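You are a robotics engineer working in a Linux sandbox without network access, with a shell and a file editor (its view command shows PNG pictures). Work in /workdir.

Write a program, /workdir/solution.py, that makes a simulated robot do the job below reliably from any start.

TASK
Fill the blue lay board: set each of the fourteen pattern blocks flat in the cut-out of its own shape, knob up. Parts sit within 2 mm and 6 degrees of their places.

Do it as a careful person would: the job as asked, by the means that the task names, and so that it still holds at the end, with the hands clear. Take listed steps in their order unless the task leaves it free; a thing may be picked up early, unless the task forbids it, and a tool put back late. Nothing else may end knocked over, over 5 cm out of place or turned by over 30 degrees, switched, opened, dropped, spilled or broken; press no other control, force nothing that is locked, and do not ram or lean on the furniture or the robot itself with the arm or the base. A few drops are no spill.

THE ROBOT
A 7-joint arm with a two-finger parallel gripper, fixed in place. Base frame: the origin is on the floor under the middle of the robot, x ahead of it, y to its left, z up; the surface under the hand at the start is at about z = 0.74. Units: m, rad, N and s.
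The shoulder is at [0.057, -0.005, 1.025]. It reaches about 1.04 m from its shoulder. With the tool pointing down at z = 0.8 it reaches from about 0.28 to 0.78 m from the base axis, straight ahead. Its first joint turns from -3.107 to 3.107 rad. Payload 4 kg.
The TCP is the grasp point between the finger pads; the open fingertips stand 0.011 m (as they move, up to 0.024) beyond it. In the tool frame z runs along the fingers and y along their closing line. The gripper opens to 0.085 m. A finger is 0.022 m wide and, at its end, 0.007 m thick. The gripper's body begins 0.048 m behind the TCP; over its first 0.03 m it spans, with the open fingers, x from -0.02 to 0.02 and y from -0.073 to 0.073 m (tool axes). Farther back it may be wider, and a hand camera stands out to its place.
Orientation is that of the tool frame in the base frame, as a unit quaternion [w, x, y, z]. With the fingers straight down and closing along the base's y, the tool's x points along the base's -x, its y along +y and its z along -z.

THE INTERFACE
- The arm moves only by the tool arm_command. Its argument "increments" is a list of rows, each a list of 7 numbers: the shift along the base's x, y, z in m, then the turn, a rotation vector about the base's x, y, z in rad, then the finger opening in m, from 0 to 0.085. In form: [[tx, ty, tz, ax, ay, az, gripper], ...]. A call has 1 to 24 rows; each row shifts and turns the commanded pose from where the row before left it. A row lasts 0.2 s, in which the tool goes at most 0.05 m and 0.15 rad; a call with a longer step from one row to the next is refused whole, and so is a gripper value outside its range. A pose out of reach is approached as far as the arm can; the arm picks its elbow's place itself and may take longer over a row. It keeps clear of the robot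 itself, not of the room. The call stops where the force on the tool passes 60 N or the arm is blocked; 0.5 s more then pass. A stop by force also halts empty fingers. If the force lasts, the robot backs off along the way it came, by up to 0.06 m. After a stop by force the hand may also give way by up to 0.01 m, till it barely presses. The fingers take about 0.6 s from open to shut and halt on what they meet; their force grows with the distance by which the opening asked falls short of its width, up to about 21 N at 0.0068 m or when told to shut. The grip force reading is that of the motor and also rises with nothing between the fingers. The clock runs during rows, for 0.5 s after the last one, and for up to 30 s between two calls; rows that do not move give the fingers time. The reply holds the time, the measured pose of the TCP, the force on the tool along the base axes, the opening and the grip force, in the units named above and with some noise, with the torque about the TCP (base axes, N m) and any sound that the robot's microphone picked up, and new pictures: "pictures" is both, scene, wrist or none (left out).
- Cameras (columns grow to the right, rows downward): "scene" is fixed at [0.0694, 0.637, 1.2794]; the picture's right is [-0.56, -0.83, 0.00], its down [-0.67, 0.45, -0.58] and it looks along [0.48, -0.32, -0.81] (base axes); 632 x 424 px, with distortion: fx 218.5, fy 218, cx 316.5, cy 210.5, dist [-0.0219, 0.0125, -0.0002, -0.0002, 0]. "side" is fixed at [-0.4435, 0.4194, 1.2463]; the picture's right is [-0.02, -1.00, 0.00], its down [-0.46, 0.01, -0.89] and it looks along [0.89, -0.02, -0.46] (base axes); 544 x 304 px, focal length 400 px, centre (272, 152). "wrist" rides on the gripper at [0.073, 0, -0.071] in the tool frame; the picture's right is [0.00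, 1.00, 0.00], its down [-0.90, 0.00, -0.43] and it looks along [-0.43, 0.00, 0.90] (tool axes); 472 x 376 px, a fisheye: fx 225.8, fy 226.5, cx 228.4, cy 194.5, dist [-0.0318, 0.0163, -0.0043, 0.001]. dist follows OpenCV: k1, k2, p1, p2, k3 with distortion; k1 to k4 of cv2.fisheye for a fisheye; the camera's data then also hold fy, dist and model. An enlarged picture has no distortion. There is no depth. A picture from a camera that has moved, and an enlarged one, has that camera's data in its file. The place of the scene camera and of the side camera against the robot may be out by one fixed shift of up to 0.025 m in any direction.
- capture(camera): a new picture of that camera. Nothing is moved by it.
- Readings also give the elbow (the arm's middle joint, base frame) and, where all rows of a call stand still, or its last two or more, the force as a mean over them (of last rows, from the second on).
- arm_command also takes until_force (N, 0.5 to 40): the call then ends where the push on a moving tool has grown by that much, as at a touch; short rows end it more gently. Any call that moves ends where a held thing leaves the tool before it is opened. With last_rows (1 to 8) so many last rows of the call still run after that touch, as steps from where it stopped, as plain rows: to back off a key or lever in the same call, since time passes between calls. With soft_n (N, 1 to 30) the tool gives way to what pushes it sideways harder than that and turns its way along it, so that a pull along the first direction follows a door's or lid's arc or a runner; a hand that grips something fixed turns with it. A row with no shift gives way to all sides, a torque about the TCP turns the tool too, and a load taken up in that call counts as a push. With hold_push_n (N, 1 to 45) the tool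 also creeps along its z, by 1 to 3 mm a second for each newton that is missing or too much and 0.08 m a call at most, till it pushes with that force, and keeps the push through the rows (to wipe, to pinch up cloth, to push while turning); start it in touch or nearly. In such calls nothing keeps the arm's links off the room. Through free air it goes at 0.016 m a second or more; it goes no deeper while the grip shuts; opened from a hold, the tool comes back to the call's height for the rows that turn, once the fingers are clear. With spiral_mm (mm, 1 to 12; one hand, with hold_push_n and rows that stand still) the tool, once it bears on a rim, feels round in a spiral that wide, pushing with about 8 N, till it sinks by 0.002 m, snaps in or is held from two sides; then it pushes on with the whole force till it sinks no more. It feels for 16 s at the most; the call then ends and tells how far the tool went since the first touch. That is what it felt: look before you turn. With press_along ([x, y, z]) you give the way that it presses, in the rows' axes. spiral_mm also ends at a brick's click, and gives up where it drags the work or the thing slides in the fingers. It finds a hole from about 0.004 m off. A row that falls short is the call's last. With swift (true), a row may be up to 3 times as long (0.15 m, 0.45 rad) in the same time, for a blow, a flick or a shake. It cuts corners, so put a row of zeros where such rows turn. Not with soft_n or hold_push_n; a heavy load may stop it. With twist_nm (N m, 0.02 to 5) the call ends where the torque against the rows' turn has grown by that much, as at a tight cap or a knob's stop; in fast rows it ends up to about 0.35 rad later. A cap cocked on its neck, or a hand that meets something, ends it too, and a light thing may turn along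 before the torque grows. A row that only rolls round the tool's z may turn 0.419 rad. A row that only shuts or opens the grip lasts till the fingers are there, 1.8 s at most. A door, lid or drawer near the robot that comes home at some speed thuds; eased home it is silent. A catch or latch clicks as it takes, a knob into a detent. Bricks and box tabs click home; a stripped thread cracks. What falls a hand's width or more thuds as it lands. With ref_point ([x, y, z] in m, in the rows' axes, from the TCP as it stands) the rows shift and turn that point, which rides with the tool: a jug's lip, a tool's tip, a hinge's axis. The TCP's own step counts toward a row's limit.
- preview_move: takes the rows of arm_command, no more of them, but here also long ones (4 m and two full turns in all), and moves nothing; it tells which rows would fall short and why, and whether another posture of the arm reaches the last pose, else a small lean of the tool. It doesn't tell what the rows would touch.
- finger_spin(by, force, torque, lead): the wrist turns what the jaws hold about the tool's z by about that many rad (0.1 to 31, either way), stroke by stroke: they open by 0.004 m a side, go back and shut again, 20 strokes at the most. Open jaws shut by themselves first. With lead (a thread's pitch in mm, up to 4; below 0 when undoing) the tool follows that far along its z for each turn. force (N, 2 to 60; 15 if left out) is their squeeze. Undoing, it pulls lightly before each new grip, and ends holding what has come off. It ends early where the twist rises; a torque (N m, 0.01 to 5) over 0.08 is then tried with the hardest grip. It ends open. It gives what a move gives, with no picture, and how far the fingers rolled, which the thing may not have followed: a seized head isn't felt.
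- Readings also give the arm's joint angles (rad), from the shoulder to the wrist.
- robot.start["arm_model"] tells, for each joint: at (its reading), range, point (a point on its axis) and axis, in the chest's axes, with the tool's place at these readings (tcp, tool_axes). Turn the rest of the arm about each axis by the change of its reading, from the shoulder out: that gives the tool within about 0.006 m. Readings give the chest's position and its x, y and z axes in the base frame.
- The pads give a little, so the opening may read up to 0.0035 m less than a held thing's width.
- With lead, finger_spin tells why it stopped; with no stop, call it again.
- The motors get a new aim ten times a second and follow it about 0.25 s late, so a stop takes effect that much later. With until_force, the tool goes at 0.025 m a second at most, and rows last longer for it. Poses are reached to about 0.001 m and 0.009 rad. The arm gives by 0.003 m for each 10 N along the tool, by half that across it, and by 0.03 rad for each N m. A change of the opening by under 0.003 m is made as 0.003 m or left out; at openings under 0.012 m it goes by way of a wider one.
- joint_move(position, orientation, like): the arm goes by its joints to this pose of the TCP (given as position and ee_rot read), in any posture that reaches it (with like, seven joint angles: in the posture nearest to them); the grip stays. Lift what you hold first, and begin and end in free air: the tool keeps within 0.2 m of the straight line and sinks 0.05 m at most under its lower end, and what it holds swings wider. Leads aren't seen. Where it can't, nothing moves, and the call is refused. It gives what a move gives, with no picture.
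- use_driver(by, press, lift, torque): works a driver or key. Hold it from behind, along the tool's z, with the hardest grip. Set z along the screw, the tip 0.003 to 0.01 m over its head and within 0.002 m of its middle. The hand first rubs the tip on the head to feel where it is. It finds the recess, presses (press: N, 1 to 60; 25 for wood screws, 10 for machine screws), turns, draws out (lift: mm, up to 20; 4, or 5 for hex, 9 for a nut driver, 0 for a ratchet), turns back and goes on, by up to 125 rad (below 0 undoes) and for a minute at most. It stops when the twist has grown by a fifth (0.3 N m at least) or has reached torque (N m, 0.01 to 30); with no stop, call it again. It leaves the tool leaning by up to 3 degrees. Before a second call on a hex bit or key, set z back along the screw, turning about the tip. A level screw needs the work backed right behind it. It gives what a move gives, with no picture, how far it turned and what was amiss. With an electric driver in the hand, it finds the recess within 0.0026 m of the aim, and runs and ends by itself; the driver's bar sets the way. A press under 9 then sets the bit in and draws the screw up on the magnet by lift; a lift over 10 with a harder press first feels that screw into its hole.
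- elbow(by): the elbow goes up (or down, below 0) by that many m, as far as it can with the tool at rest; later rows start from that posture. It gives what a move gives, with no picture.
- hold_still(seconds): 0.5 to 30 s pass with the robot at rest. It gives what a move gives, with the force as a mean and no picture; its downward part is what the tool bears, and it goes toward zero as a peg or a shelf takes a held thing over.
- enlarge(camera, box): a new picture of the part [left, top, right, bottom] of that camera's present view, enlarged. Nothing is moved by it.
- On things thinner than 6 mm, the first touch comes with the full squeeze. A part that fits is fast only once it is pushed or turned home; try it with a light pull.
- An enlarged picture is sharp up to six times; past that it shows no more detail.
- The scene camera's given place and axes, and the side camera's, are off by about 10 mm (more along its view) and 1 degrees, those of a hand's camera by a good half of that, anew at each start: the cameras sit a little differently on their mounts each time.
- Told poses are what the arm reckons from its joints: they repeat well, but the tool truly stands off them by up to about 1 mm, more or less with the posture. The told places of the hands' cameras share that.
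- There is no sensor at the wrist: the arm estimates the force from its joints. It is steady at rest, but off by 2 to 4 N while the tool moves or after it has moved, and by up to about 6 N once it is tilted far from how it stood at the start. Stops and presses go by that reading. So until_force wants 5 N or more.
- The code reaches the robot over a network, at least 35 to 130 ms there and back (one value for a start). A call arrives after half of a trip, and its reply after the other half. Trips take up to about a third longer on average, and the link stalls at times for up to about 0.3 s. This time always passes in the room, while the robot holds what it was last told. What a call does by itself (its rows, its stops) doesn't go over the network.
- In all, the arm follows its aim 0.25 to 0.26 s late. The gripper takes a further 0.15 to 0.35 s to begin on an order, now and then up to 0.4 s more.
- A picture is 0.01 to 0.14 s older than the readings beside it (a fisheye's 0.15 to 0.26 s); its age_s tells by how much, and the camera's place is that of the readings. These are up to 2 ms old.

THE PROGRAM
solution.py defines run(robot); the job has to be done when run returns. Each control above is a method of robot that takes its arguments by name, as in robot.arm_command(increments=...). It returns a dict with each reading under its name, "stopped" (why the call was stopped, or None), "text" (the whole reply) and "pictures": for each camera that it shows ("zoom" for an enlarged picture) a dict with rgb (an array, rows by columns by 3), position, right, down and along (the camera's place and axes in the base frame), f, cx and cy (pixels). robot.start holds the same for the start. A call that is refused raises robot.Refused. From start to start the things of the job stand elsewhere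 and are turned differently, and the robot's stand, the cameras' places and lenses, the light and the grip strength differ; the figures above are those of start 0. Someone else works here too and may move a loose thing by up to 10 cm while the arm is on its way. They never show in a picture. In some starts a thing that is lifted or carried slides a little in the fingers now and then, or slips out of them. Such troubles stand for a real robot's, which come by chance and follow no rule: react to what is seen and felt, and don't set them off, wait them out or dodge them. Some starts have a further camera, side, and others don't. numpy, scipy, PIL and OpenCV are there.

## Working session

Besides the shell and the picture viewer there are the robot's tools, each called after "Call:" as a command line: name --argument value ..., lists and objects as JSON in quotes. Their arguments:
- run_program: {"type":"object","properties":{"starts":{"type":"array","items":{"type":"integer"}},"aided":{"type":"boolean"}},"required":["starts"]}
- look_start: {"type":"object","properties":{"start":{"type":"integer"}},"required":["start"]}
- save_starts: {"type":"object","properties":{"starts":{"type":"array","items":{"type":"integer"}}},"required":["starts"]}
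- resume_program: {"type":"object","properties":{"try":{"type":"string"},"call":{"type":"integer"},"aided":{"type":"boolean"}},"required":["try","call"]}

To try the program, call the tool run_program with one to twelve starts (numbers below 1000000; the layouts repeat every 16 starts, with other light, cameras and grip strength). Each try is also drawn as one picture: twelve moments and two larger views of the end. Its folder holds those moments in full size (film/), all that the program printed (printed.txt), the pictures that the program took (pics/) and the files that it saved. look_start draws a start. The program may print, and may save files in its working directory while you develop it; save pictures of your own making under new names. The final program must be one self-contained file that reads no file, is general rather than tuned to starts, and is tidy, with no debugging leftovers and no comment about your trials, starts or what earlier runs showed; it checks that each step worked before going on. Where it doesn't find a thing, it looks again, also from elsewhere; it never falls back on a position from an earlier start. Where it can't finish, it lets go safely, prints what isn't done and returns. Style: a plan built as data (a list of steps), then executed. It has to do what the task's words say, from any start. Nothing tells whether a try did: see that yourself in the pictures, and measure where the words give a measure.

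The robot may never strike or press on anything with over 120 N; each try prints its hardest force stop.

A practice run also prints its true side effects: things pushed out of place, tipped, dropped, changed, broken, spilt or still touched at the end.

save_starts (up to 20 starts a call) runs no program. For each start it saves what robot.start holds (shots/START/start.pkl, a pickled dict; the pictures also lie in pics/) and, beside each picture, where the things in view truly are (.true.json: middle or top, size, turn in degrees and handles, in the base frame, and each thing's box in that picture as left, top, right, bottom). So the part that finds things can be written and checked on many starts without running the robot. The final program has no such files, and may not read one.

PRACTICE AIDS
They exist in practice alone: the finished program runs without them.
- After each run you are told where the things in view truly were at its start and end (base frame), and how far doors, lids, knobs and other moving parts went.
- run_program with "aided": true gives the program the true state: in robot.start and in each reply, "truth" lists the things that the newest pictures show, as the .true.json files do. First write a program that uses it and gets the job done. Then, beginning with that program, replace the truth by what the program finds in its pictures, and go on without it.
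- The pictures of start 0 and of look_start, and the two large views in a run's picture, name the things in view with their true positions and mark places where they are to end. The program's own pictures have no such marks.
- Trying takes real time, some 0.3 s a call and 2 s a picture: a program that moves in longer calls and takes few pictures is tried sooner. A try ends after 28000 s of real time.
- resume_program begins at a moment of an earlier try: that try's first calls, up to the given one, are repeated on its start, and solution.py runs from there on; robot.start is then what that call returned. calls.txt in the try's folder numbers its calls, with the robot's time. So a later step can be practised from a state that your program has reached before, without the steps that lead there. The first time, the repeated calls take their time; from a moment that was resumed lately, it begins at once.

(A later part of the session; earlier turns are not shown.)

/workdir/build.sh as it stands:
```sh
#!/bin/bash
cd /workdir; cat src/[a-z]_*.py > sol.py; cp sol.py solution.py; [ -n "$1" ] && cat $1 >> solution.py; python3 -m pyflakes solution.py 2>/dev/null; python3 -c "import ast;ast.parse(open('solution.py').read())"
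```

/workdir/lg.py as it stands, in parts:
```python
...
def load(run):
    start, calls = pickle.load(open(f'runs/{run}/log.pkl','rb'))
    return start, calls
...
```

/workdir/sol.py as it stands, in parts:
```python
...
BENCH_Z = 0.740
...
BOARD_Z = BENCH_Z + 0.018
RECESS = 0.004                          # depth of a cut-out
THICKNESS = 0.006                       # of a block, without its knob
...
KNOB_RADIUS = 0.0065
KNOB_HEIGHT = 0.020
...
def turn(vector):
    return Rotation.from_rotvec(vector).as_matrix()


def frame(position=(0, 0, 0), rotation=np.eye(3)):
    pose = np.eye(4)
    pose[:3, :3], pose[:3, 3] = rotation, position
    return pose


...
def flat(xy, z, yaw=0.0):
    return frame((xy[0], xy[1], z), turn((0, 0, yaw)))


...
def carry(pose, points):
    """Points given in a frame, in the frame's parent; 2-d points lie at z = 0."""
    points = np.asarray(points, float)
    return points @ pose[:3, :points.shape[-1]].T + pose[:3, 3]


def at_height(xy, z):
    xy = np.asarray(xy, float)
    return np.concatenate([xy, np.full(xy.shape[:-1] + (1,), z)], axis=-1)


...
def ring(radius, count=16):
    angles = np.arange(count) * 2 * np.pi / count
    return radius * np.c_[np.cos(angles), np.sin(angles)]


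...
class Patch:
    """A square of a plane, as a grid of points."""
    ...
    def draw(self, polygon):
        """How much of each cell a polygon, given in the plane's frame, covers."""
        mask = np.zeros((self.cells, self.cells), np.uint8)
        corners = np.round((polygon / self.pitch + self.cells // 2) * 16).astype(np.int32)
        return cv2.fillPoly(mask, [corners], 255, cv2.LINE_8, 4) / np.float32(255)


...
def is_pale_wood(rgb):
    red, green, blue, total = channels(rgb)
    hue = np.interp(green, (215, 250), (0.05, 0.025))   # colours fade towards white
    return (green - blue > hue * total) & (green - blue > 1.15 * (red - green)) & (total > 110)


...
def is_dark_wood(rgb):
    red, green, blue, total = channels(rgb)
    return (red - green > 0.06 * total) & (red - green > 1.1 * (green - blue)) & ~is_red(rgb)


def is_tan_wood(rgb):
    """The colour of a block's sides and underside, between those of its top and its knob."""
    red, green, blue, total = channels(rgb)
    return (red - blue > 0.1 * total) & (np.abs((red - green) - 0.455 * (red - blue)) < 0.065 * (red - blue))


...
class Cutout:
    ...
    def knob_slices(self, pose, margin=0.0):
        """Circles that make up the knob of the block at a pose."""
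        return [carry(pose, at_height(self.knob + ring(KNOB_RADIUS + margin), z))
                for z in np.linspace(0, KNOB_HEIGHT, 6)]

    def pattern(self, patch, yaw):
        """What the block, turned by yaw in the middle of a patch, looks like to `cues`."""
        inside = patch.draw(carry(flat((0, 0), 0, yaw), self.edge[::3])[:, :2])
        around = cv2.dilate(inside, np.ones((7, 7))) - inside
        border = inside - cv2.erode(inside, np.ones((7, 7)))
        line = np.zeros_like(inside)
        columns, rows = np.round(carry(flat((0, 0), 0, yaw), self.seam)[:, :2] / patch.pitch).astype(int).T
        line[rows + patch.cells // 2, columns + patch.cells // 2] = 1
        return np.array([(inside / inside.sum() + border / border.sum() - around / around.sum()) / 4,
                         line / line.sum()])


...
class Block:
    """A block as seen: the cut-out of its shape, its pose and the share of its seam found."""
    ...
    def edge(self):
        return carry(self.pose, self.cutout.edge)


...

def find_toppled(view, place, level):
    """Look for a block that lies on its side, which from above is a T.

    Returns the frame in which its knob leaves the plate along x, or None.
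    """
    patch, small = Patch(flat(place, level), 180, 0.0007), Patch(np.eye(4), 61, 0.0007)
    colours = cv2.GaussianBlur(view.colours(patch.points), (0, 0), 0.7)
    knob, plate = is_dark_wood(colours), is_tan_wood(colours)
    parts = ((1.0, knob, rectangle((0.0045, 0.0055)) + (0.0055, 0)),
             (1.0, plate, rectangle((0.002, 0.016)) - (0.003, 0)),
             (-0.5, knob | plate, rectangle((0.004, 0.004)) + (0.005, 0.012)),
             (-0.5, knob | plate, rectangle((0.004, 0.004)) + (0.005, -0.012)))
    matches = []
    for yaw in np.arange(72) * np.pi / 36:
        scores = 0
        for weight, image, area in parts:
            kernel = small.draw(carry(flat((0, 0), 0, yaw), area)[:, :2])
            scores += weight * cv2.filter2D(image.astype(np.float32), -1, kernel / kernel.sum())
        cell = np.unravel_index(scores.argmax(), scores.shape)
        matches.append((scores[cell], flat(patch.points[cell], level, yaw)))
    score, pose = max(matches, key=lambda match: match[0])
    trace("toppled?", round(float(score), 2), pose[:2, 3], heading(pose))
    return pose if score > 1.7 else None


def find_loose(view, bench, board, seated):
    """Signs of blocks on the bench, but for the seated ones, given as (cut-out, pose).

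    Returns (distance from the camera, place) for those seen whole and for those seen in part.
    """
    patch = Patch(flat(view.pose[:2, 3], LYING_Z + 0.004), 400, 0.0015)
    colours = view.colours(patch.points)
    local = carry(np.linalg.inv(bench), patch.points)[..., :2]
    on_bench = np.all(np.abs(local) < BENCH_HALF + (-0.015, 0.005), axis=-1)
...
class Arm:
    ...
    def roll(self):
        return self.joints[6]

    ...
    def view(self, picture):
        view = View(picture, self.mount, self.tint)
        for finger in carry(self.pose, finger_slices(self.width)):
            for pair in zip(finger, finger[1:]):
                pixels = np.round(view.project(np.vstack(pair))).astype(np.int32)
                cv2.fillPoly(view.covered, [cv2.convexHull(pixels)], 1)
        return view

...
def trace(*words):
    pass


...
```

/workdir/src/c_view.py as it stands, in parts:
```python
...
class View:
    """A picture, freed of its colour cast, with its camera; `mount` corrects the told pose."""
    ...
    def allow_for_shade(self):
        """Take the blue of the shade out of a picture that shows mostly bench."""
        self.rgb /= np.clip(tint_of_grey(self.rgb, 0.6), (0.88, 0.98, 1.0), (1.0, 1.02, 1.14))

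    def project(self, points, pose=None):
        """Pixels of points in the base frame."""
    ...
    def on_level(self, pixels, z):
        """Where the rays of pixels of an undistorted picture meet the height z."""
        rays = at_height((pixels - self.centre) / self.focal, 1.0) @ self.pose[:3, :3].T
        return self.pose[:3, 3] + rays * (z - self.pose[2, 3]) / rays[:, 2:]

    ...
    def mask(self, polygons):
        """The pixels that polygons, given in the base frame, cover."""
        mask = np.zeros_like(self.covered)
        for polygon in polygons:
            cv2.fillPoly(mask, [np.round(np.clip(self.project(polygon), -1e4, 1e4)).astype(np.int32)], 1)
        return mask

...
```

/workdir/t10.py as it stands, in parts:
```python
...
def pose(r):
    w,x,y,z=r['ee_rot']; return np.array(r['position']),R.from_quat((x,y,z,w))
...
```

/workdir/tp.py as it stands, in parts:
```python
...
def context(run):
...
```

```bash
cd /workdir && python3 - <<'E'
p='src/e_block.py'; s=open(p).read()
old=s[s.index('def find_toppled'):s.index('def find_loose')]
s=s.replace(old,'''def toppled_parts(patch, eye, cutout, pose):
    """Where a camera at `eye` sees a block at a pose: its sides and underside, its top and its knob."""
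    def shadow(outline, height):
        points = carry(pose, at_height(outline, height))
        return eye[:2] + (points[:, :2] - eye[:2]) * eye[2] / (eye[2] - points[:, 2:])

    slices = [patch.draw(shadow(cutout.edge[::4], -depth)) for depth in np.linspace(0, THICKNESS, 7)]
    ends = np.vstack([shadow(cutout.knob + ring(KNOB_RADIUS), height) for height in (0, KNOB_HEIGHT)])
    plate, knob = np.max(slices, axis=0), patch.draw(cv2.convexHull(ends.astype(np.float32))[:, 0])
    if (eye - pose[:3, 3]) @ pose[:3, 2] < 0:
        return plate, 0 * plate, knob * (1 - plate)
    return (plate - slices[0]) * (1 - knob), slices[0] * (1 - knob), knob


def find_toppled(view, place, ground, cutouts):
    """Look for a block of these shapes that lies on an edge and the tip of its knob; None if there is none."""
    patch, small = Patch(flat(place, ground), 192, 0.001), Patch(np.eye(4), 192, 0.001)
    colours = cv2.GaussianBlur(view.colours(patch.points), (0, 0), 0.5)
    tan, pale, dark = is_tan_wood(colours), is_pale_wood(colours), is_dark_wood(colours)
    wood = tan | pale | dark
    spectra = fft.rfft2(np.float32([0.5 * wood + 0.5 * tan, 0.5 * wood + 0.5 * pale, dark, tan | dark]))
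    eye = view.pose[:3, 3] - patch.pose[:3, 3]
    near = np.linalg.norm(small.points, axis=-1) < 0.05
    best = Block(None, None, 0)
    for cutout in cutouts:
        for rest in cutout.toppled_poses():
            for yaw in np.arange(72) * np.pi / 36:
                sides, top, knob = toppled_parts(small, eye, cutout, flat((0, 0), 0, yaw) @ rest)
                whole = sides + top + knob
                around = cv2.dilate(whole, np.ones((7, 7))) - whole
                pattern = np.array([sides, top, 2 * knob, -0.7 * around]) / (whole.sum() + knob.sum())
                kernel = np.conj(fft.rfft2(fft.ifftshift(pattern, axes=(1, 2))))
                scores = fft.irfft2((spectra * kernel).sum(axis=0))[near]
                if scores.max() > best.score:
                    best = Block(cutout, flat(patch.points[near][scores.argmax()], ground, yaw) @ rest, scores.max())
    trace("toppled?", round(float(best.score), 2), *(() if best.pose is None else (best.pose[:3, 3], np.degrees(np.arccos(best.pose[2, 2])), np.degrees(np.arctan2(best.pose[1, 2], best.pose[0, 2])))))
    return best if best.score > THRESH else None


THRESH = 0.0


''')
s=s.replace('''    def pattern(self, patch, yaw):''','''    def toppled_poses(self):
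        """The ways the block lies on an edge and the tip of its knob, which points along x from over the origin."""
        corners = cv2.approxPolyDP(cv2.convexHull(self.edge.astype(np.float32)), 0.001, True)[:, 0]
        for dx, dy in np.roll(corners, -1, axis=0) - corners:
            on_edge = np.linalg.inv(flat(self.knob, 0, np.arctan2(-dx, dy)))
            depth = carry(on_edge, self.edge)[:, 0].max()
            dip = np.arctan2(depth - KNOB_RADIUS, KNOB_HEIGHT)
            if np.hypot(dx, dy) > 0.008 and dip < 0.8:
                yield frame((0, 0, depth * np.cos(dip)), turn((0, np.pi / 2 + dip, 0))) @ on_edge

    def pattern(self, patch, yaw):''')
open(p,'w').write(s)
E
./build.sh
cat > tt.py <<'E'
import sys,os,pickle,time,json,glob
os.environ['OMP_NUM_THREADS']='1'
from tp import *
import sol as S, ev
D=pickle.load(open('/tmp/cases/030_start4017.pkl','rb')); CUTS=[ev.mk(c) for c in D['cutouts']]
if __name__=='__main__':
    for i,c in enumerate(CUTS):
        w=cv2.minAreaRect(c.edge.astype(np.float32))[1]
        print(i,np.round(np.array(w)*1e3),np.round(c.knob*1e3,1),[int(np.degrees(np.arccos(p[2,2]))) for p in c.toppled_poses()])
E
python3 tt.py; grep -n "identify" runs/012_start3/out.txt | sed -n 1,12p; cat runs/029_start4017/pics/216_zoom.json; cat runs/028_start4009/printed.txt; cat runs/029_start4017/printed.txt
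```

```text
0 [51. 22.] [-0.8 -2.8] [125, 104, 135, 100, 123]
1 [51. 22.] [ 0.  -2.8] [124, 102, 135, 102, 123]
2 [70. 28.] [ 4.  -0.8] [117, 101, 101, 119, 119]
3 [ 59. 110.] [23.2 -0.8] [134, 135]
4 [32. 37.] [-2.  -0.8] [113, 121, 117, 118, 117]
5 [ 69. 104.] [-18.4  -1.2] []
6 [27. 55.] [-7.2  4.4] [100, 100, 117, 115, 114]
7 [69. 48.] [ 1.6 -1.2] [130, 132, 133, 133, 127]
8 [69. 48.] [ 2.8 -0.8] [129, 131, 131, 131, 129]
9 [50. 83.] [-6.8  1.2] [130, 132]
10 [50. 83.] [-6.8 -2.4] [130, 134, 132]
11 [70. 29.] [ -0.8 -18. ] [117, 111, 118, 105]
12 [52. 81.] [-6.4 -0.4] [129, 135]
13 [52. 82.] [-8.4 -2. ] [131, 133]
9: 59 identify [0.5354, 0.0018] 1 0.0 [0.5224, 0.0433, 0.8143] 36.1
11: 59 TROUBLE identify Trouble('no block where one was expected')
12: 63 identify [0.4614, -0.307] 11 1.0 [0.4617, -0.3073, 0.7462] 0.0
24: 86 identify [0.4429, 0.3305] 12 1.0 [0.4428, 0.3294, 0.7462] 0.0
38:110 identify [0.4273, -0.4376] 5 0.99 [0.4265, -0.4366, 0.7461] 0.0
50:133 identify [0.4497, 0.2178] 13 1.0 [0.4492, 0.2181, 0.7467] 0.0
57:183 identify [0.5323, 0.0014] 2 0.08 [0.5245, -0.0449, 0.8141] 31.8
59:183 TROUBLE identify Trouble('no block where one was expected')
60:187 identify [0.4628, 0.3166] 13 1.0 [0.4603, 0.3151, 0.7466] 0.0
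67:237 identify [0.3789, -0.14] 7 0.0 [0.3376, -0.1592, 0.736] 36.1
69:237 TROUBLE identify Trouble('a block lies on its side')
74:262 identify [0.5336, -0.3982] 9 1.0 [0.5347, -0.3974, 0.7462] 0.0
{"position": [0.4849, -0.2919, 0.9338], "right": [-0.966, 0.2584, 0.0054], "down": [0.2358, 0.8721, 0.4287], "along": [0.1061, 0.4154, -0.9035], "f": 513.2, "cx": 248.4, "cy": 434.9, "age_s": 0.208}bring_over: a block slipped out of the fingers
identify: a block lies on its side
identify: no block where one was expected
identify: no block where one was expected
identify: no block where one was expected
bring_near: a block slipped out of the fingers
identify: no block where one was expected
identify: no block where one was expected
All 14 blocks lie in their cut-outs.
bring_over: a block slipped out of the fingers
identify: no block where one was expected
pick: a block was moved
identify: no block where one was expected
identify: no block where one was expected
identify: no block where one was expected
identify: no block where one was expected
identify: no block where one was expected
identify: no block where one was expected
Not done: no block lies flat in the cut-outs at [[0.516, -0.135]].
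```

```bash
cd /workdir && cat > tt2.py <<'E'
from tt import *
import re
def cases():
    out=[]
    for run in ('011_start3','012_start3','013_start10'):
        c,L,view=context(run)
        for l in L:
            m=re.match(r'\s*(\d+) toppled\? (\S+) \[\s*(\S+)\s+(\S+)\s*\] (\S+)',l)
            if m:
                i=int(m[1]); v=view(i); place=np.array([float(m[3]),float(m[4])])
                truth=[t for t in c[i-1][2].get('truth',[]) if 'block' in t['name'] and t['tilt']>80 and np.linalg.norm(np.array(t['centre'][:2])-place)<0.05]
                board=[t for t in c[i-1][2].get('truth',[]) if 'board' in t['name']]
                ground=BENCH_Z if (truth and truth[0]['centre'][2]<0.757) else BOARD_Z-0.002
                out.append((run,i,v,place,ground,truth[0] if truth else None,float(m[2]),np.degrees(float(m[5]))))
    for run,ids in (('010_start0',(460,533,854,1008)),('010_start13',(496,861))):
        c,L,view=context(run)
        for i in ids:
            v=view(i); mid=v.on_level(v.size[None]/2.,0.76)[0,:2]
            truth=sorted([t for t in c[i-1][2].get('truth',[]) if 'block' in t['name'] and t['tilt']>80],key=lambda t:np.linalg.norm(t['centre'][:2]-mid))
            out.append((run,i,v,np.array(truth[0]['centre'][:2])+0.005,BOARD_Z-0.002,truth[0],0,0))
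    for i in (189,216,281,522,633):
        f=f'runs/029_start4017/pics/{i:03d}_zoom'; p=json.load(open(f+'.json')); p['rgb']=cv2.imread(f+'.png')[...,::-1]
        out.append(('4017',i,View(p,D['mount'],D['tint']),np.array([0.498,-0.254]),BENCH_Z,dict(name='pocket block',centre=[0.498,-0.254,0],tilt=0),0,0))
    for f in sorted(glob.glob('/tmp/cases/*.pkl')):
        run=os.path.basename(f)[:-4]; cs=[k for k in pickle.load(open(f,'rb'))['cases'] if k['kind']=='toppled']
        if cs:
            _,c=load(run)
            for k in cs: out.append((run,k['call'],ev.view(c,k),k['place'],k['level']-0.011-0.006,None,0,0))
    return out
if __name__=='__main__':
    C=cases(); pickle.dump(C,open('/tmp/top.pkl','wb')); print(len(C))
E
python3 tt2.py
cat > tt3.py <<'E'
from tt import *
NAMES={'cuff':[0],'collar':[2],'pocket':[4],'facing':[6],'yoke':[11]}
C=pickle.load(open('/tmp/top.pkl','rb'))
def one(k):
    run,i,v,place,ground,truth,old,oldyaw=C[k]; t0=time.time()
    v.allow_for_shade()
    cuts=[CUTS[j] for j in (NAMES[truth['name'].split()[0]] if truth else [0,2,4,6,11,7])]
    b=S.find_toppled(v,place,ground,cuts)
    im=np.clip(v.rgb,0,255).astype(np.uint8)[...,::-1].copy(); im=cv2.resize(im,None,fx=2,fy=2)
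    txt='none'
    if b is not None:
        for pts in [carry(b.pose,at_height(b.cutout.edge,z)) for z in (0,-THICKNESS)]+b.cutout.knob_slices(b.pose)[::5]:
            cv2.polylines(im,[np.round(v.project(pts)*2+0.5).astype(np.int32)],True,(0,255,0),1,cv2.LINE_AA)
        txt='%.2f tilt %d yaw %d'%(b.score,np.degrees(np.arccos(b.pose[2,2])),np.degrees(np.arctan2(b.pose[1,2],b.pose[0,2])))
        place=b.pose[:2,3]
    u=v.project(at_height(place,ground+0.01))*2; r=int(0.05*2*v.focal[0]/np.linalg.norm(v.pose[:3,3]-at_height(place,ground)))
    im=cv2.resize(cv2.getRectSubPix(im,(2*r,2*r),tuple(map(float,u))),(210,210),interpolation=cv2.INTER_AREA)
    cv2.putText(im,'%d %s'%(k,txt[:4]),(3,14),0,0.5,(255,255,255) if truth else (0,0,255),2)
    print(k,run,i,truth and (truth['name'],truth['tilt']),'old %.2f %d'%(old,oldyaw),'new',txt,'%.1fs'%(time.time()-t0),flush=True)
    return im
if __name__=='__main__':
    from multiprocessing import Pool
    ks=[int(a) for a in sys.argv[1:]] or range(len(C))
    with Pool(2) as p: ims=p.map(one,ks,1)
    while len(ims)%7: ims.append(np.zeros_like(ims[0]))
    for n,o in enumerate(range(0,len(ims),35)):
        cv2.imwrite('/tmp/%s.png'%'ab'[n],np.vstack([np.hstack(ims[i:i+7]) for i in range(o,min(o+35,len(ims)),7)]))
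E
time python3 tt3.py | sort -n
```

```text
53
0 011_start3 223 None old 0.17 -19 new 0.44 tilt 119 yaw 54 2.5s
1 011_start3 365 None old 1.25 40 new 0.59 tilt 113 yaw 89 2.3s
2 012_start3 59 None old 0.13 25 new 0.10 tilt 104 yaw 0 2.0s
3 012_start3 183 None old 0.14 40 new 0.58 tilt 113 yaw -65 2.2s
4 012_start3 237 ('yoke block', 111) old 1.95 -65 new 0.88 tilt 105 yaw -69 0.3s
5 012_start3 241 ('yoke block', 111) old 1.98 -65 new 0.88 tilt 105 yaw -69 0.3s
6 012_start3 506 ('cuff block', 104) old 1.91 149 new 0.79 tilt 100 yaw 149 0.4s
7 012_start3 510 ('cuff block', 104) old 1.93 149 new 0.78 tilt 100 yaw 149 0.4s
8 012_start3 605 ('cuff block', 103) old 1.88 149 new 0.68 tilt 100 yaw 149 0.4s
9 012_start3 609 ('cuff block', 103) old 1.88 149 new 0.69 tilt 104 yaw 155 0.4s
10 012_start3 623 ('cuff block', 104) old 2.00 -25 new 0.88 tilt 100 yaw -25 0.4s
11 012_start3 627 ('cuff block', 104) old 1.99 -25 new 0.87 tilt 100 yaw -25 0.4s
12 012_start3 714 ('cuff block', 104) old 1.90 145 new 0.70 tilt 104 yaw 145 0.4s
13 012_start3 718 ('cuff block', 104) old 1.91 145 new 0.69 tilt 104 yaw 145 0.4s
14 012_start3 993 ('collar block', 100) old 1.96 135 new 0.80 tilt 101 yaw 135 0.4s
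15 012_start3 997 ('collar block', 100) old 1.95 135 new 0.83 tilt 101 yaw 135 0.4s
16 012_start3 1019 ('cuff block', 103) old 2.00 109 new 0.84 tilt 104 yaw 109 0.4s
17 012_start3 1023 ('cuff block', 103) old 1.99 109 new 0.85 tilt 100 yaw 109 0.4s
18 012_start3 1109 None old 1.10 80 new 0.47 tilt 135 yaw 85 2.1s
19 012_start3 1187 ('cuff block', 104) old 1.68 100 new 0.84 tilt 100 yaw 89 0.4s
20 012_start3 1215 ('cuff block', 104) old 1.99 89 new 0.85 tilt 104 yaw 89 0.4s
21 012_start3 1219 ('cuff block', 104) old 2.00 89 new 0.88 tilt 100 yaw 89 0.4s
22 013_start10 110 ('cuff block', 111) old 1.93 149 new 0.73 tilt 104 yaw 149 0.4s
23 013_start10 114 ('cuff block', 111) old 1.92 149 new 0.72 tilt 104 yaw 149 0.4s
24 013_start10 134 None old 0.35 -85 new 0.53 tilt 114 yaw -109 2.0s
25 013_start10 188 ('collar block', 101) old 1.99 59 new 0.86 tilt 101 yaw 65 0.4s
26 013_start10 192 ('collar block', 101) old 1.99 59 new 0.82 tilt 101 yaw 65 0.4s
27 013_start10 469 ('cuff block', 115) old 1.91 -115 new 0.75 tilt 125 yaw -80 0.4s
28 013_start10 473 ('cuff block', 115) old 1.90 -115 new 0.76 tilt 125 yaw -85 0.4s
29 013_start10 666 ('yoke block', 111) old 1.93 89 new 0.84 tilt 105 yaw 89 0.3s
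30 013_start10 670 ('yoke block', 111) old 1.94 89 new 0.83 tilt 105 yaw 89 0.3s
31 013_start10 756 ('facing block', 117) old 1.92 100 new 0.89 tilt 115 yaw 89 0.4s
32 013_start10 760 ('facing block', 117) old 1.96 95 new 0.90 tilt 115 yaw 89 0.4s
33 010_start0 460 ('cuff block', 108) old 0.00 0 new 0.78 tilt 104 yaw -120 0.4s
34 010_start0 533 ('cuff block', 108) old 0.00 0 new 0.80 tilt 104 yaw -120 0.4s
35 010_start0 854 ('collar block', 101) old 0.00 0 new 0.85 tilt 101 yaw -5 0.4s
36 010_start0 1008 ('collar block', 101) old 0.00 0 new 0.86 tilt 101 yaw -5 0.4s
37 010_start13 496 ('cuff block', 115) old 0.00 0 new 0.81 tilt 104 yaw 59 0.4s
38 010_start13 861 ('cuff block', 114) old 0.00 0 new 0.84 tilt 104 yaw 50 0.4s
39 4017 189 ('pocket block', 0) old 0.00 0 new 0.89 tilt 121 yaw 54 0.4s
40 4017 216 ('pocket block', 0) old 0.00 0 new 0.91 tilt 121 yaw 54 0.4s
41 4017 281 ('pocket block', 0) old 0.00 0 new 0.91 tilt 121 yaw 54 0.4s
42 4017 522 ('pocket block', 0) old 0.00 0 new 0.92 tilt 121 yaw 54 0.4s
43 4017 633 ('pocket block', 0) old 0.00 0 new 0.92 tilt 121 yaw 54 0.4s
44 020_start1025 395 None old 0.00 0 new none 2.0s
45 020_start2003 369 None old 0.00 0 new none 2.0s
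46 020_start2004 502 None old 0.00 0 new none 2.0s
47 027_start1058 124 None old 0.00 0 new 0.09 tilt 100 yaw 0 2.0s
48 027_start1058 412 None old 0.00 0 new 0.33 tilt 117 yaw 170 2.0s
49 027_start1058 438 None old 0.00 0 new none 2.0s
50 027_start3052 410 None old 0.00 0 new 0.53 tilt 117 yaw -45 2.0s
51 027_start3118 400 None old 0.00 0 new 0.51 tilt 100 yaw 130 2.0s
52 030_start4021 618 None old 0.00 0 new 0.60 tilt 113 yaw 74 2.0s
real	0m23.695s
user	0m43.882s
sys	0m0.691s
```

View /tmp/a.png

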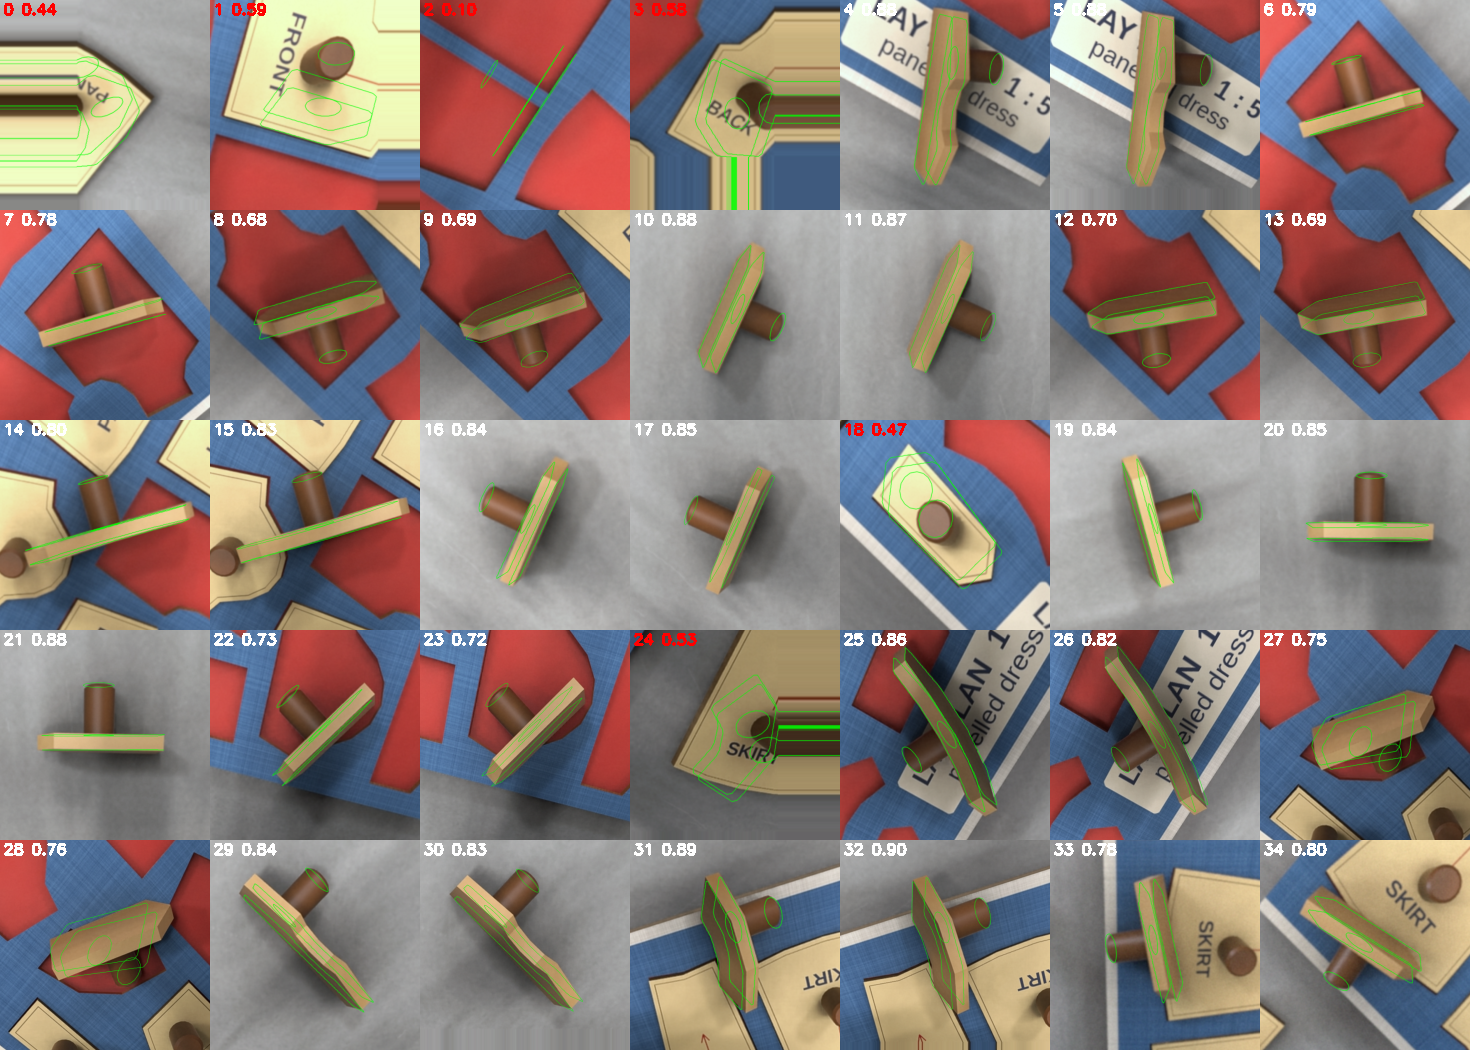

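View /tmp/b.png

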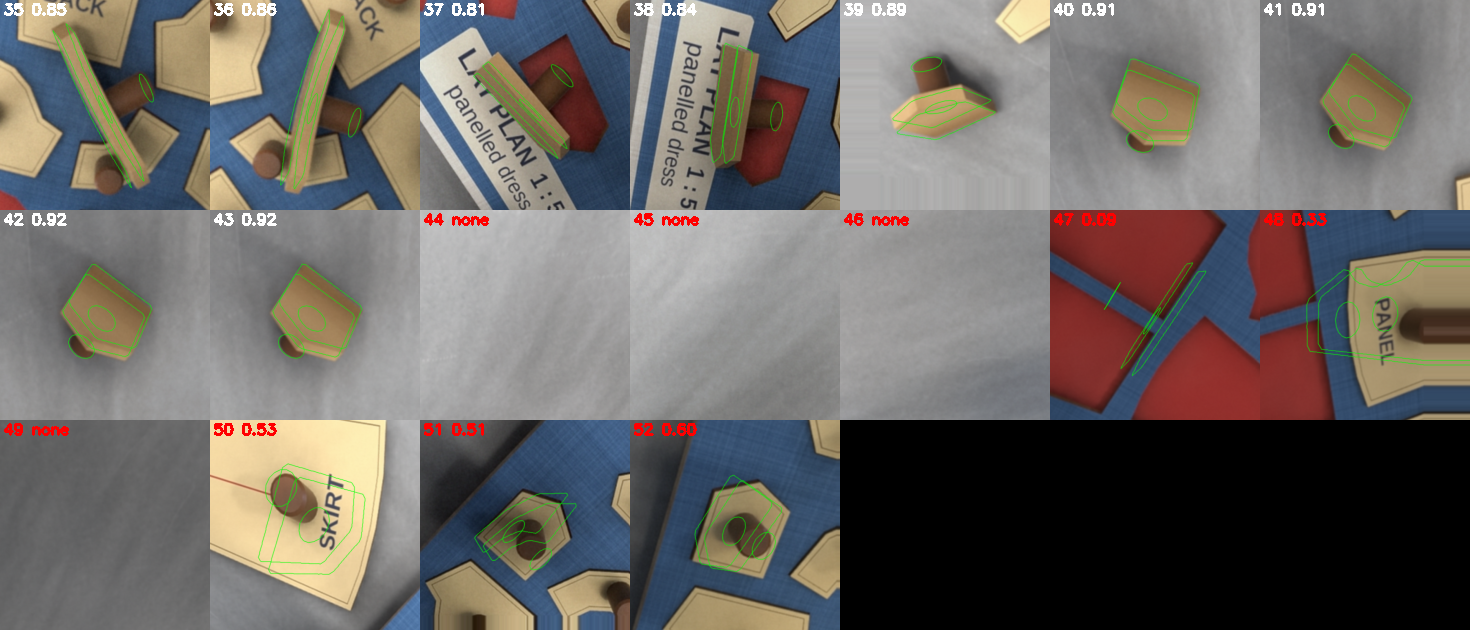

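```bash
cd /workdir && python3 - <<'E'
p='src/e_block.py'; s=open(p).read()
s=s.replace('''            dip = np.arctan2(depth - KNOB_RADIUS, KNOB_HEIGHT)
            if np.hypot(dx, dy) > 0.008 and dip < 0.8:
                yield frame((0, 0, depth * np.cos(dip)), turn((0, np.pi / 2 + dip, 0))) @ on_edge
''','''            for step in (-RECESS, 0, RECESS):   # edge or tip may lie in a cut-out
                dip = np.arctan2(depth - KNOB_RADIUS + step, KNOB_HEIGHT)
                if np.hypot(dx, dy) > 0.008 and dip < 0.8:
                    yield frame((0, 0, depth * np.cos(dip)), turn((0, np.pi / 2 + dip, 0))) @ on_edge
''')
s=s.replace('''    wood = tan | pale | dark
    spectra = fft.rfft2(np.float32([0.5 * wood + 0.5 * tan, 0.5 * wood + 0.5 * pale, dark, tan | dark]))
''','''    likeness = [(tan, 0.7 * dark, 0.2 * pale), (0.7 * tan, 0.4 * dark, pale), (0 * tan, dark, 0 * pale),
                (tan, dark, 0.4 * pale)]
    spectra = fft.rfft2(np.max(likeness, axis=1).astype(np.float32))
''')
open(p,'w').write(s)
E
./build.sh; time python3 tt3.py | sort -n
```

```text
0 011_start3 223 None old 0.17 -19 new 0.27 tilt 108 yaw -40 5.5s
1 011_start3 365 None old 1.25 40 new 0.44 tilt 89 yaw -155 5.4s
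2 012_start3 59 None old 0.13 25 new 0.11 tilt 104 yaw 0 5.5s
3 012_start3 183 None old 0.14 40 new 0.36 tilt 89 yaw -85 5.6s
4 012_start3 237 ('yoke block', 111) old 1.95 -65 new 0.88 tilt 115 yaw -69 0.9s
5 012_start3 241 ('yoke block', 111) old 1.98 -65 new 0.88 tilt 115 yaw -69 0.9s
6 012_start3 506 ('cuff block', 104) old 1.91 149 new 0.80 tilt 100 yaw 149 0.9s
7 012_start3 510 ('cuff block', 104) old 1.93 149 new 0.79 tilt 100 yaw 149 0.9s
8 012_start3 605 ('cuff block', 103) old 1.88 149 new 0.73 tilt 104 yaw 155 0.9s
9 012_start3 609 ('cuff block', 103) old 1.88 149 new 0.74 tilt 104 yaw 155 0.9s
10 012_start3 623 ('cuff block', 104) old 2.00 -25 new 0.88 tilt 100 yaw -25 0.9s
11 012_start3 627 ('cuff block', 104) old 1.99 -25 new 0.87 tilt 100 yaw -25 0.9s
12 012_start3 714 ('cuff block', 104) old 1.90 145 new 0.76 tilt 104 yaw 145 0.9s
13 012_start3 718 ('cuff block', 104) old 1.91 145 new 0.76 tilt 104 yaw 145 0.9s
14 012_start3 993 ('collar block', 100) old 1.96 135 new 0.79 tilt 107 yaw 140 1.0s
15 012_start3 997 ('collar block', 100) old 1.95 135 new 0.79 tilt 101 yaw 135 1.0s
16 012_start3 1019 ('cuff block', 103) old 2.00 109 new 0.84 tilt 104 yaw 109 0.9s
17 012_start3 1023 ('cuff block', 103) old 1.99 109 new 0.85 tilt 100 yaw 109 0.9s
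18 012_start3 1109 None old 1.10 80 new 0.36 tilt 88 yaw 5 5.5s
19 012_start3 1187 ('cuff block', 104) old 1.68 100 new 0.81 tilt 100 yaw 89 0.9s
20 012_start3 1215 ('cuff block', 104) old 1.99 89 new 0.85 tilt 104 yaw 89 0.9s
21 012_start3 1219 ('cuff block', 104) old 2.00 89 new 0.87 tilt 100 yaw 89 0.9s
22 013_start10 110 ('cuff block', 111) old 1.93 149 new 0.82 tilt 110 yaw 149 0.9s
23 013_start10 114 ('cuff block', 111) old 1.92 149 new 0.82 tilt 110 yaw 149 0.9s
24 013_start10 134 None old 0.35 -85 new 0.32 tilt 89 yaw 115 5.4s
25 013_start10 188 ('collar block', 101) old 1.99 59 new 0.87 tilt 101 yaw 65 1.0s
26 013_start10 192 ('collar block', 101) old 1.99 59 new 0.83 tilt 101 yaw 65 1.0s
27 013_start10 469 ('cuff block', 115) old 1.91 -115 new 0.89 tilt 110 yaw -115 0.9s
28 013_start10 473 ('cuff block', 115) old 1.90 -115 new 0.89 tilt 110 yaw -115 0.9s
29 013_start10 666 ('yoke block', 111) old 1.93 89 new 0.84 tilt 105 yaw 89 0.9s
30 013_start10 670 ('yoke block', 111) old 1.94 89 new 0.83 tilt 105 yaw 89 0.9s
31 013_start10 756 ('facing block', 117) old 1.92 100 new 0.86 tilt 115 yaw 89 1.1s
32 013_start10 760 ('facing block', 117) old 1.96 95 new 0.87 tilt 115 yaw 89 1.0s
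33 010_start0 460 ('cuff block', 108) old 0.00 0 new 0.81 tilt 110 yaw -124 0.9s
34 010_start0 533 ('cuff block', 108) old 0.00 0 new 0.82 tilt 110 yaw -124 0.9s
35 010_start0 854 ('collar block', 101) old 0.00 0 new 0.80 tilt 101 yaw -5 1.0s
36 010_start0 1008 ('collar block', 101) old 0.00 0 new 0.80 tilt 101 yaw -5 1.0s
37 010_start13 496 ('cuff block', 115) old 0.00 0 new 0.86 tilt 114 yaw 59 1.0s
38 010_start13 861 ('cuff block', 114) old 0.00 0 new 0.86 tilt 114 yaw 50 0.9s
39 4017 189 ('pocket block', 0) old 0.00 0 new 0.90 tilt 125 yaw 50 1.0s
40 4017 216 ('pocket block', 0) old 0.00 0 new 0.91 tilt 121 yaw 54 1.0s
41 4017 281 ('pocket block', 0) old 0.00 0 new 0.91 tilt 121 yaw 54 1.0s
42 4017 522 ('pocket block', 0) old 0.00 0 new 0.92 tilt 121 yaw 54 1.0s
43 4017 633 ('pocket block', 0) old 0.00 0 new 0.92 tilt 121 yaw 54 1.0s
44 020_start1025 395 None old 0.00 0 new none 5.4s
45 020_start2003 369 None old 0.00 0 new none 5.6s
46 020_start2004 502 None old 0.00 0 new none 5.4s
47 027_start1058 124 None old 0.00 0 new 0.11 tilt 93 yaw 0 5.5s
48 027_start1058 412 None old 0.00 0 new 0.15 tilt 108 yaw 85 5.3s
49 027_start1058 438 None old 0.00 0 new none 5.5s
50 027_start3052 410 None old 0.00 0 new 0.38 tilt 103 yaw 115 5.4s
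51 027_start3118 400 None old 0.00 0 new 0.37 tilt 103 yaw 119 5.4s
52 030_start4021 618 None old 0.00 0 new 0.41 tilt 107 yaw 80 5.5s
real	1m1.682s
user	1m56.447s
sys	0m0.216s
```

```bash
cd /workdir && cat > tt4.py <<'E'
from tt import *
def one(f):
    run=os.path.basename(f)[:-4]; R=pickle.load(open(f,'rb')); _,c=load(run)
    cs={k['call']:k for k in R['cases'] if k['kind']=='judge'}; cs=list(cs.values())[-7:]
    cuts=[ev.mk(d) for d in R['cutouts']]; out=[]
    for k in cs:
        row=[]
        for blank in (0,1):
            v=ev.view(c,k)
            if blank: v.rgb[v.mask(ci for cu in cuts if cu.rest is not None for ci in cu.knob_slices(cu.rest))>0]=0
            b=S.find_toppled(v,k['out'][:2,3],BOARD_Z-0.002,[CUTS[0],CUTS[4]]); row.append(b.score if b else 0)
        out.append(row)
    print(run,np.round(np.array(out).T,2).tolist(),flush=True)
if __name__=='__main__':
    from multiprocessing import Pool
    with Pool(2) as p: p.map(one,sorted(glob.glob('/tmp/cases/*.pkl')),1)
E
time python3 tt4.py
```

```text
020_start1025 [[0.5699999928474426, 0.3499999940395355, 0.33000001311302185, 0.44999998807907104, 0.3799999952316284, 0.3700000047683716, 0.3799999952316284], [0.3499999940395355, 0.18000000715255737, 0.18000000715255737, 0.25999999046325684, 0.1599999964237213, 0.20000000298023224, 0.25]]
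020_start2003 [[0.36000001430511475, 0.3700000047683716, 0.3199999928474426, 0.4300000071525574, 0.4399999976158142, 0.4300000071525574, 0.41999998688697815], [0.20999999344348907, 0.18000000715255737, 0.1899999976158142, 0.25999999046325684, 0.27000001072883606, 0.20000000298023224, 0.20000000298023224]]
020_start2004 [[0.3700000047683716, 0.36000001430511475, 0.4300000071525574, 0.41999998688697815, 0.47999998927116394, 0.4399999976158142, 0.3799999952316284], [0.15000000596046448, 0.1599999964237213, 0.2199999988079071, 0.20999999344348907, 0.30000001192092896, 0.23999999463558197, 0.17000000178813934]]
027_start1035 [[0.49000000953674316, 0.36000001430511475, 0.3700000047683716, 0.44999998807907104, 0.3199999928474426, 0.4300000071525574, 0.36000001430511475], [0.2800000011920929, 0.1599999964237213, 0.1599999964237213, 0.25999999046325684, 0.15000000596046448, 0.20999999344348907, 0.20000000298023224]]
027_start1057 [[0.5799999833106995, 0.38999998569488525, 0.4099999964237213, 0.47999998927116394, 0.49000000953674316, 0.3700000047683716, 0.3700000047683716], [0.3499999940395355, 0.18000000715255737, 0.1899999976158142, 0.25, 0.25999999046325684, 0.20000000298023224, 0.23999999463558197]]
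027_start1058 [[0.36000001430511475, 0.38999998569488525, 0.3400000035762787, 0.3400000035762787, 0.44999998807907104, 0.4699999988079071, 0.3199999928474426], [0.1899999976158142, 0.18000000715255737, 0.18000000715255737, 0.17000000178813934, 0.27000001072883606, 0.25, 0.15000000596046448]]
027_start3046 [[0.46000000834465027, 0.36000001430511475, 0.36000001430511475, 0.41999998688697815, 0.3400000035762787, 0.41999998688697815, 0.4099999964237213], [0.27000001072883606, 0.1899999976158142, 0.1599999964237213, 0.25, 0.1599999964237213, 0.23000000417232513, 0.23000000417232513]]
027_start3052 [[0.5299999713897705, 0.3700000047683716, 0.3799999952316284, 0.3700000047683716, 0.4300000071525574, 0.3799999952316284, 0.41999998688697815], [0.3400000035762787, 0.15000000596046448, 0.17000000178813934, 0.17000000178813934, 0.25, 0.18000000715255737, 0.28999999165534973]]
027_start3061 [[0.3700000047683716, 0.38999998569488525, 0.33000001311302185, 0.44999998807907104, 0.4399999976158142, 0.4399999976158142, 0.4000000059604645], [0.18000000715255737, 0.1899999976158142, 0.17000000178813934, 0.23999999463558197, 0.25999999046325684, 0.20000000298023224, 0.20999999344348907]]
027_start3066 [[0.3700000047683716, 0.3799999952316284, 0.47999998927116394, 0.33000001311302185, 0.4399999976158142, 0.46000000834465027, 0.33000001311302185], [0.17000000178813934, 0.17000000178813934, 0.25, 0.14000000059604645, 0.30000001192092896, 0.23999999463558197, 0.17000000178813934]]
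027_start3118 [[0.3700000047683716, 0.3799999952316284, 0.3199999928474426, 0.3499999940395355, 0.4099999964237213, 0.3499999940395355, 0.38999998569488525], [0.1599999964237213, 0.17000000178813934, 0.1599999964237213, 0.1599999964237213, 0.20000000298023224, 0.18000000715255737, 0.2199999988079071]]
030_start4012 [[0.46000000834465027, 0.3499999940395355, 0.3700000047683716, 0.4099999964237213, 0.33000001311302185, 0.3700000047683716, 0.3499999940395355], [0.33000001311302185, 0.17000000178813934, 0.17000000178813934, 0.23999999463558197, 0.17000000178813934, 0.20999999344348907, 0.25999999046325684]]
030_start4017 [[0.5600000023841858, 0.3700000047683716, 0.38999998569488525, 0.3199999928474426, 0.3199999928474426, 0.41999998688697815, 0.36000001430511475], [0.3199999928474426, 0.18000000715255737, 0.18000000715255737, 0.1599999964237213, 0.17000000178813934, 0.1899999976158142, 0.23999999463558197]]
030_start4021 [[0.47999998927116394, 0.3700000047683716, 0.4000000059604645, 0.4399999976158142, 0.4099999964237213, 0.38999998569488525, 0.3799999952316284], [0.25999999046325684, 0.1599999964237213, 0.2199999988079071, 0.23999999463558197, 0.23000000417232513, 0.23000000417232513, 0.23999999463558197]]
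real	3m9.109s
user	6m10.576s
sys	0m0.395s
```

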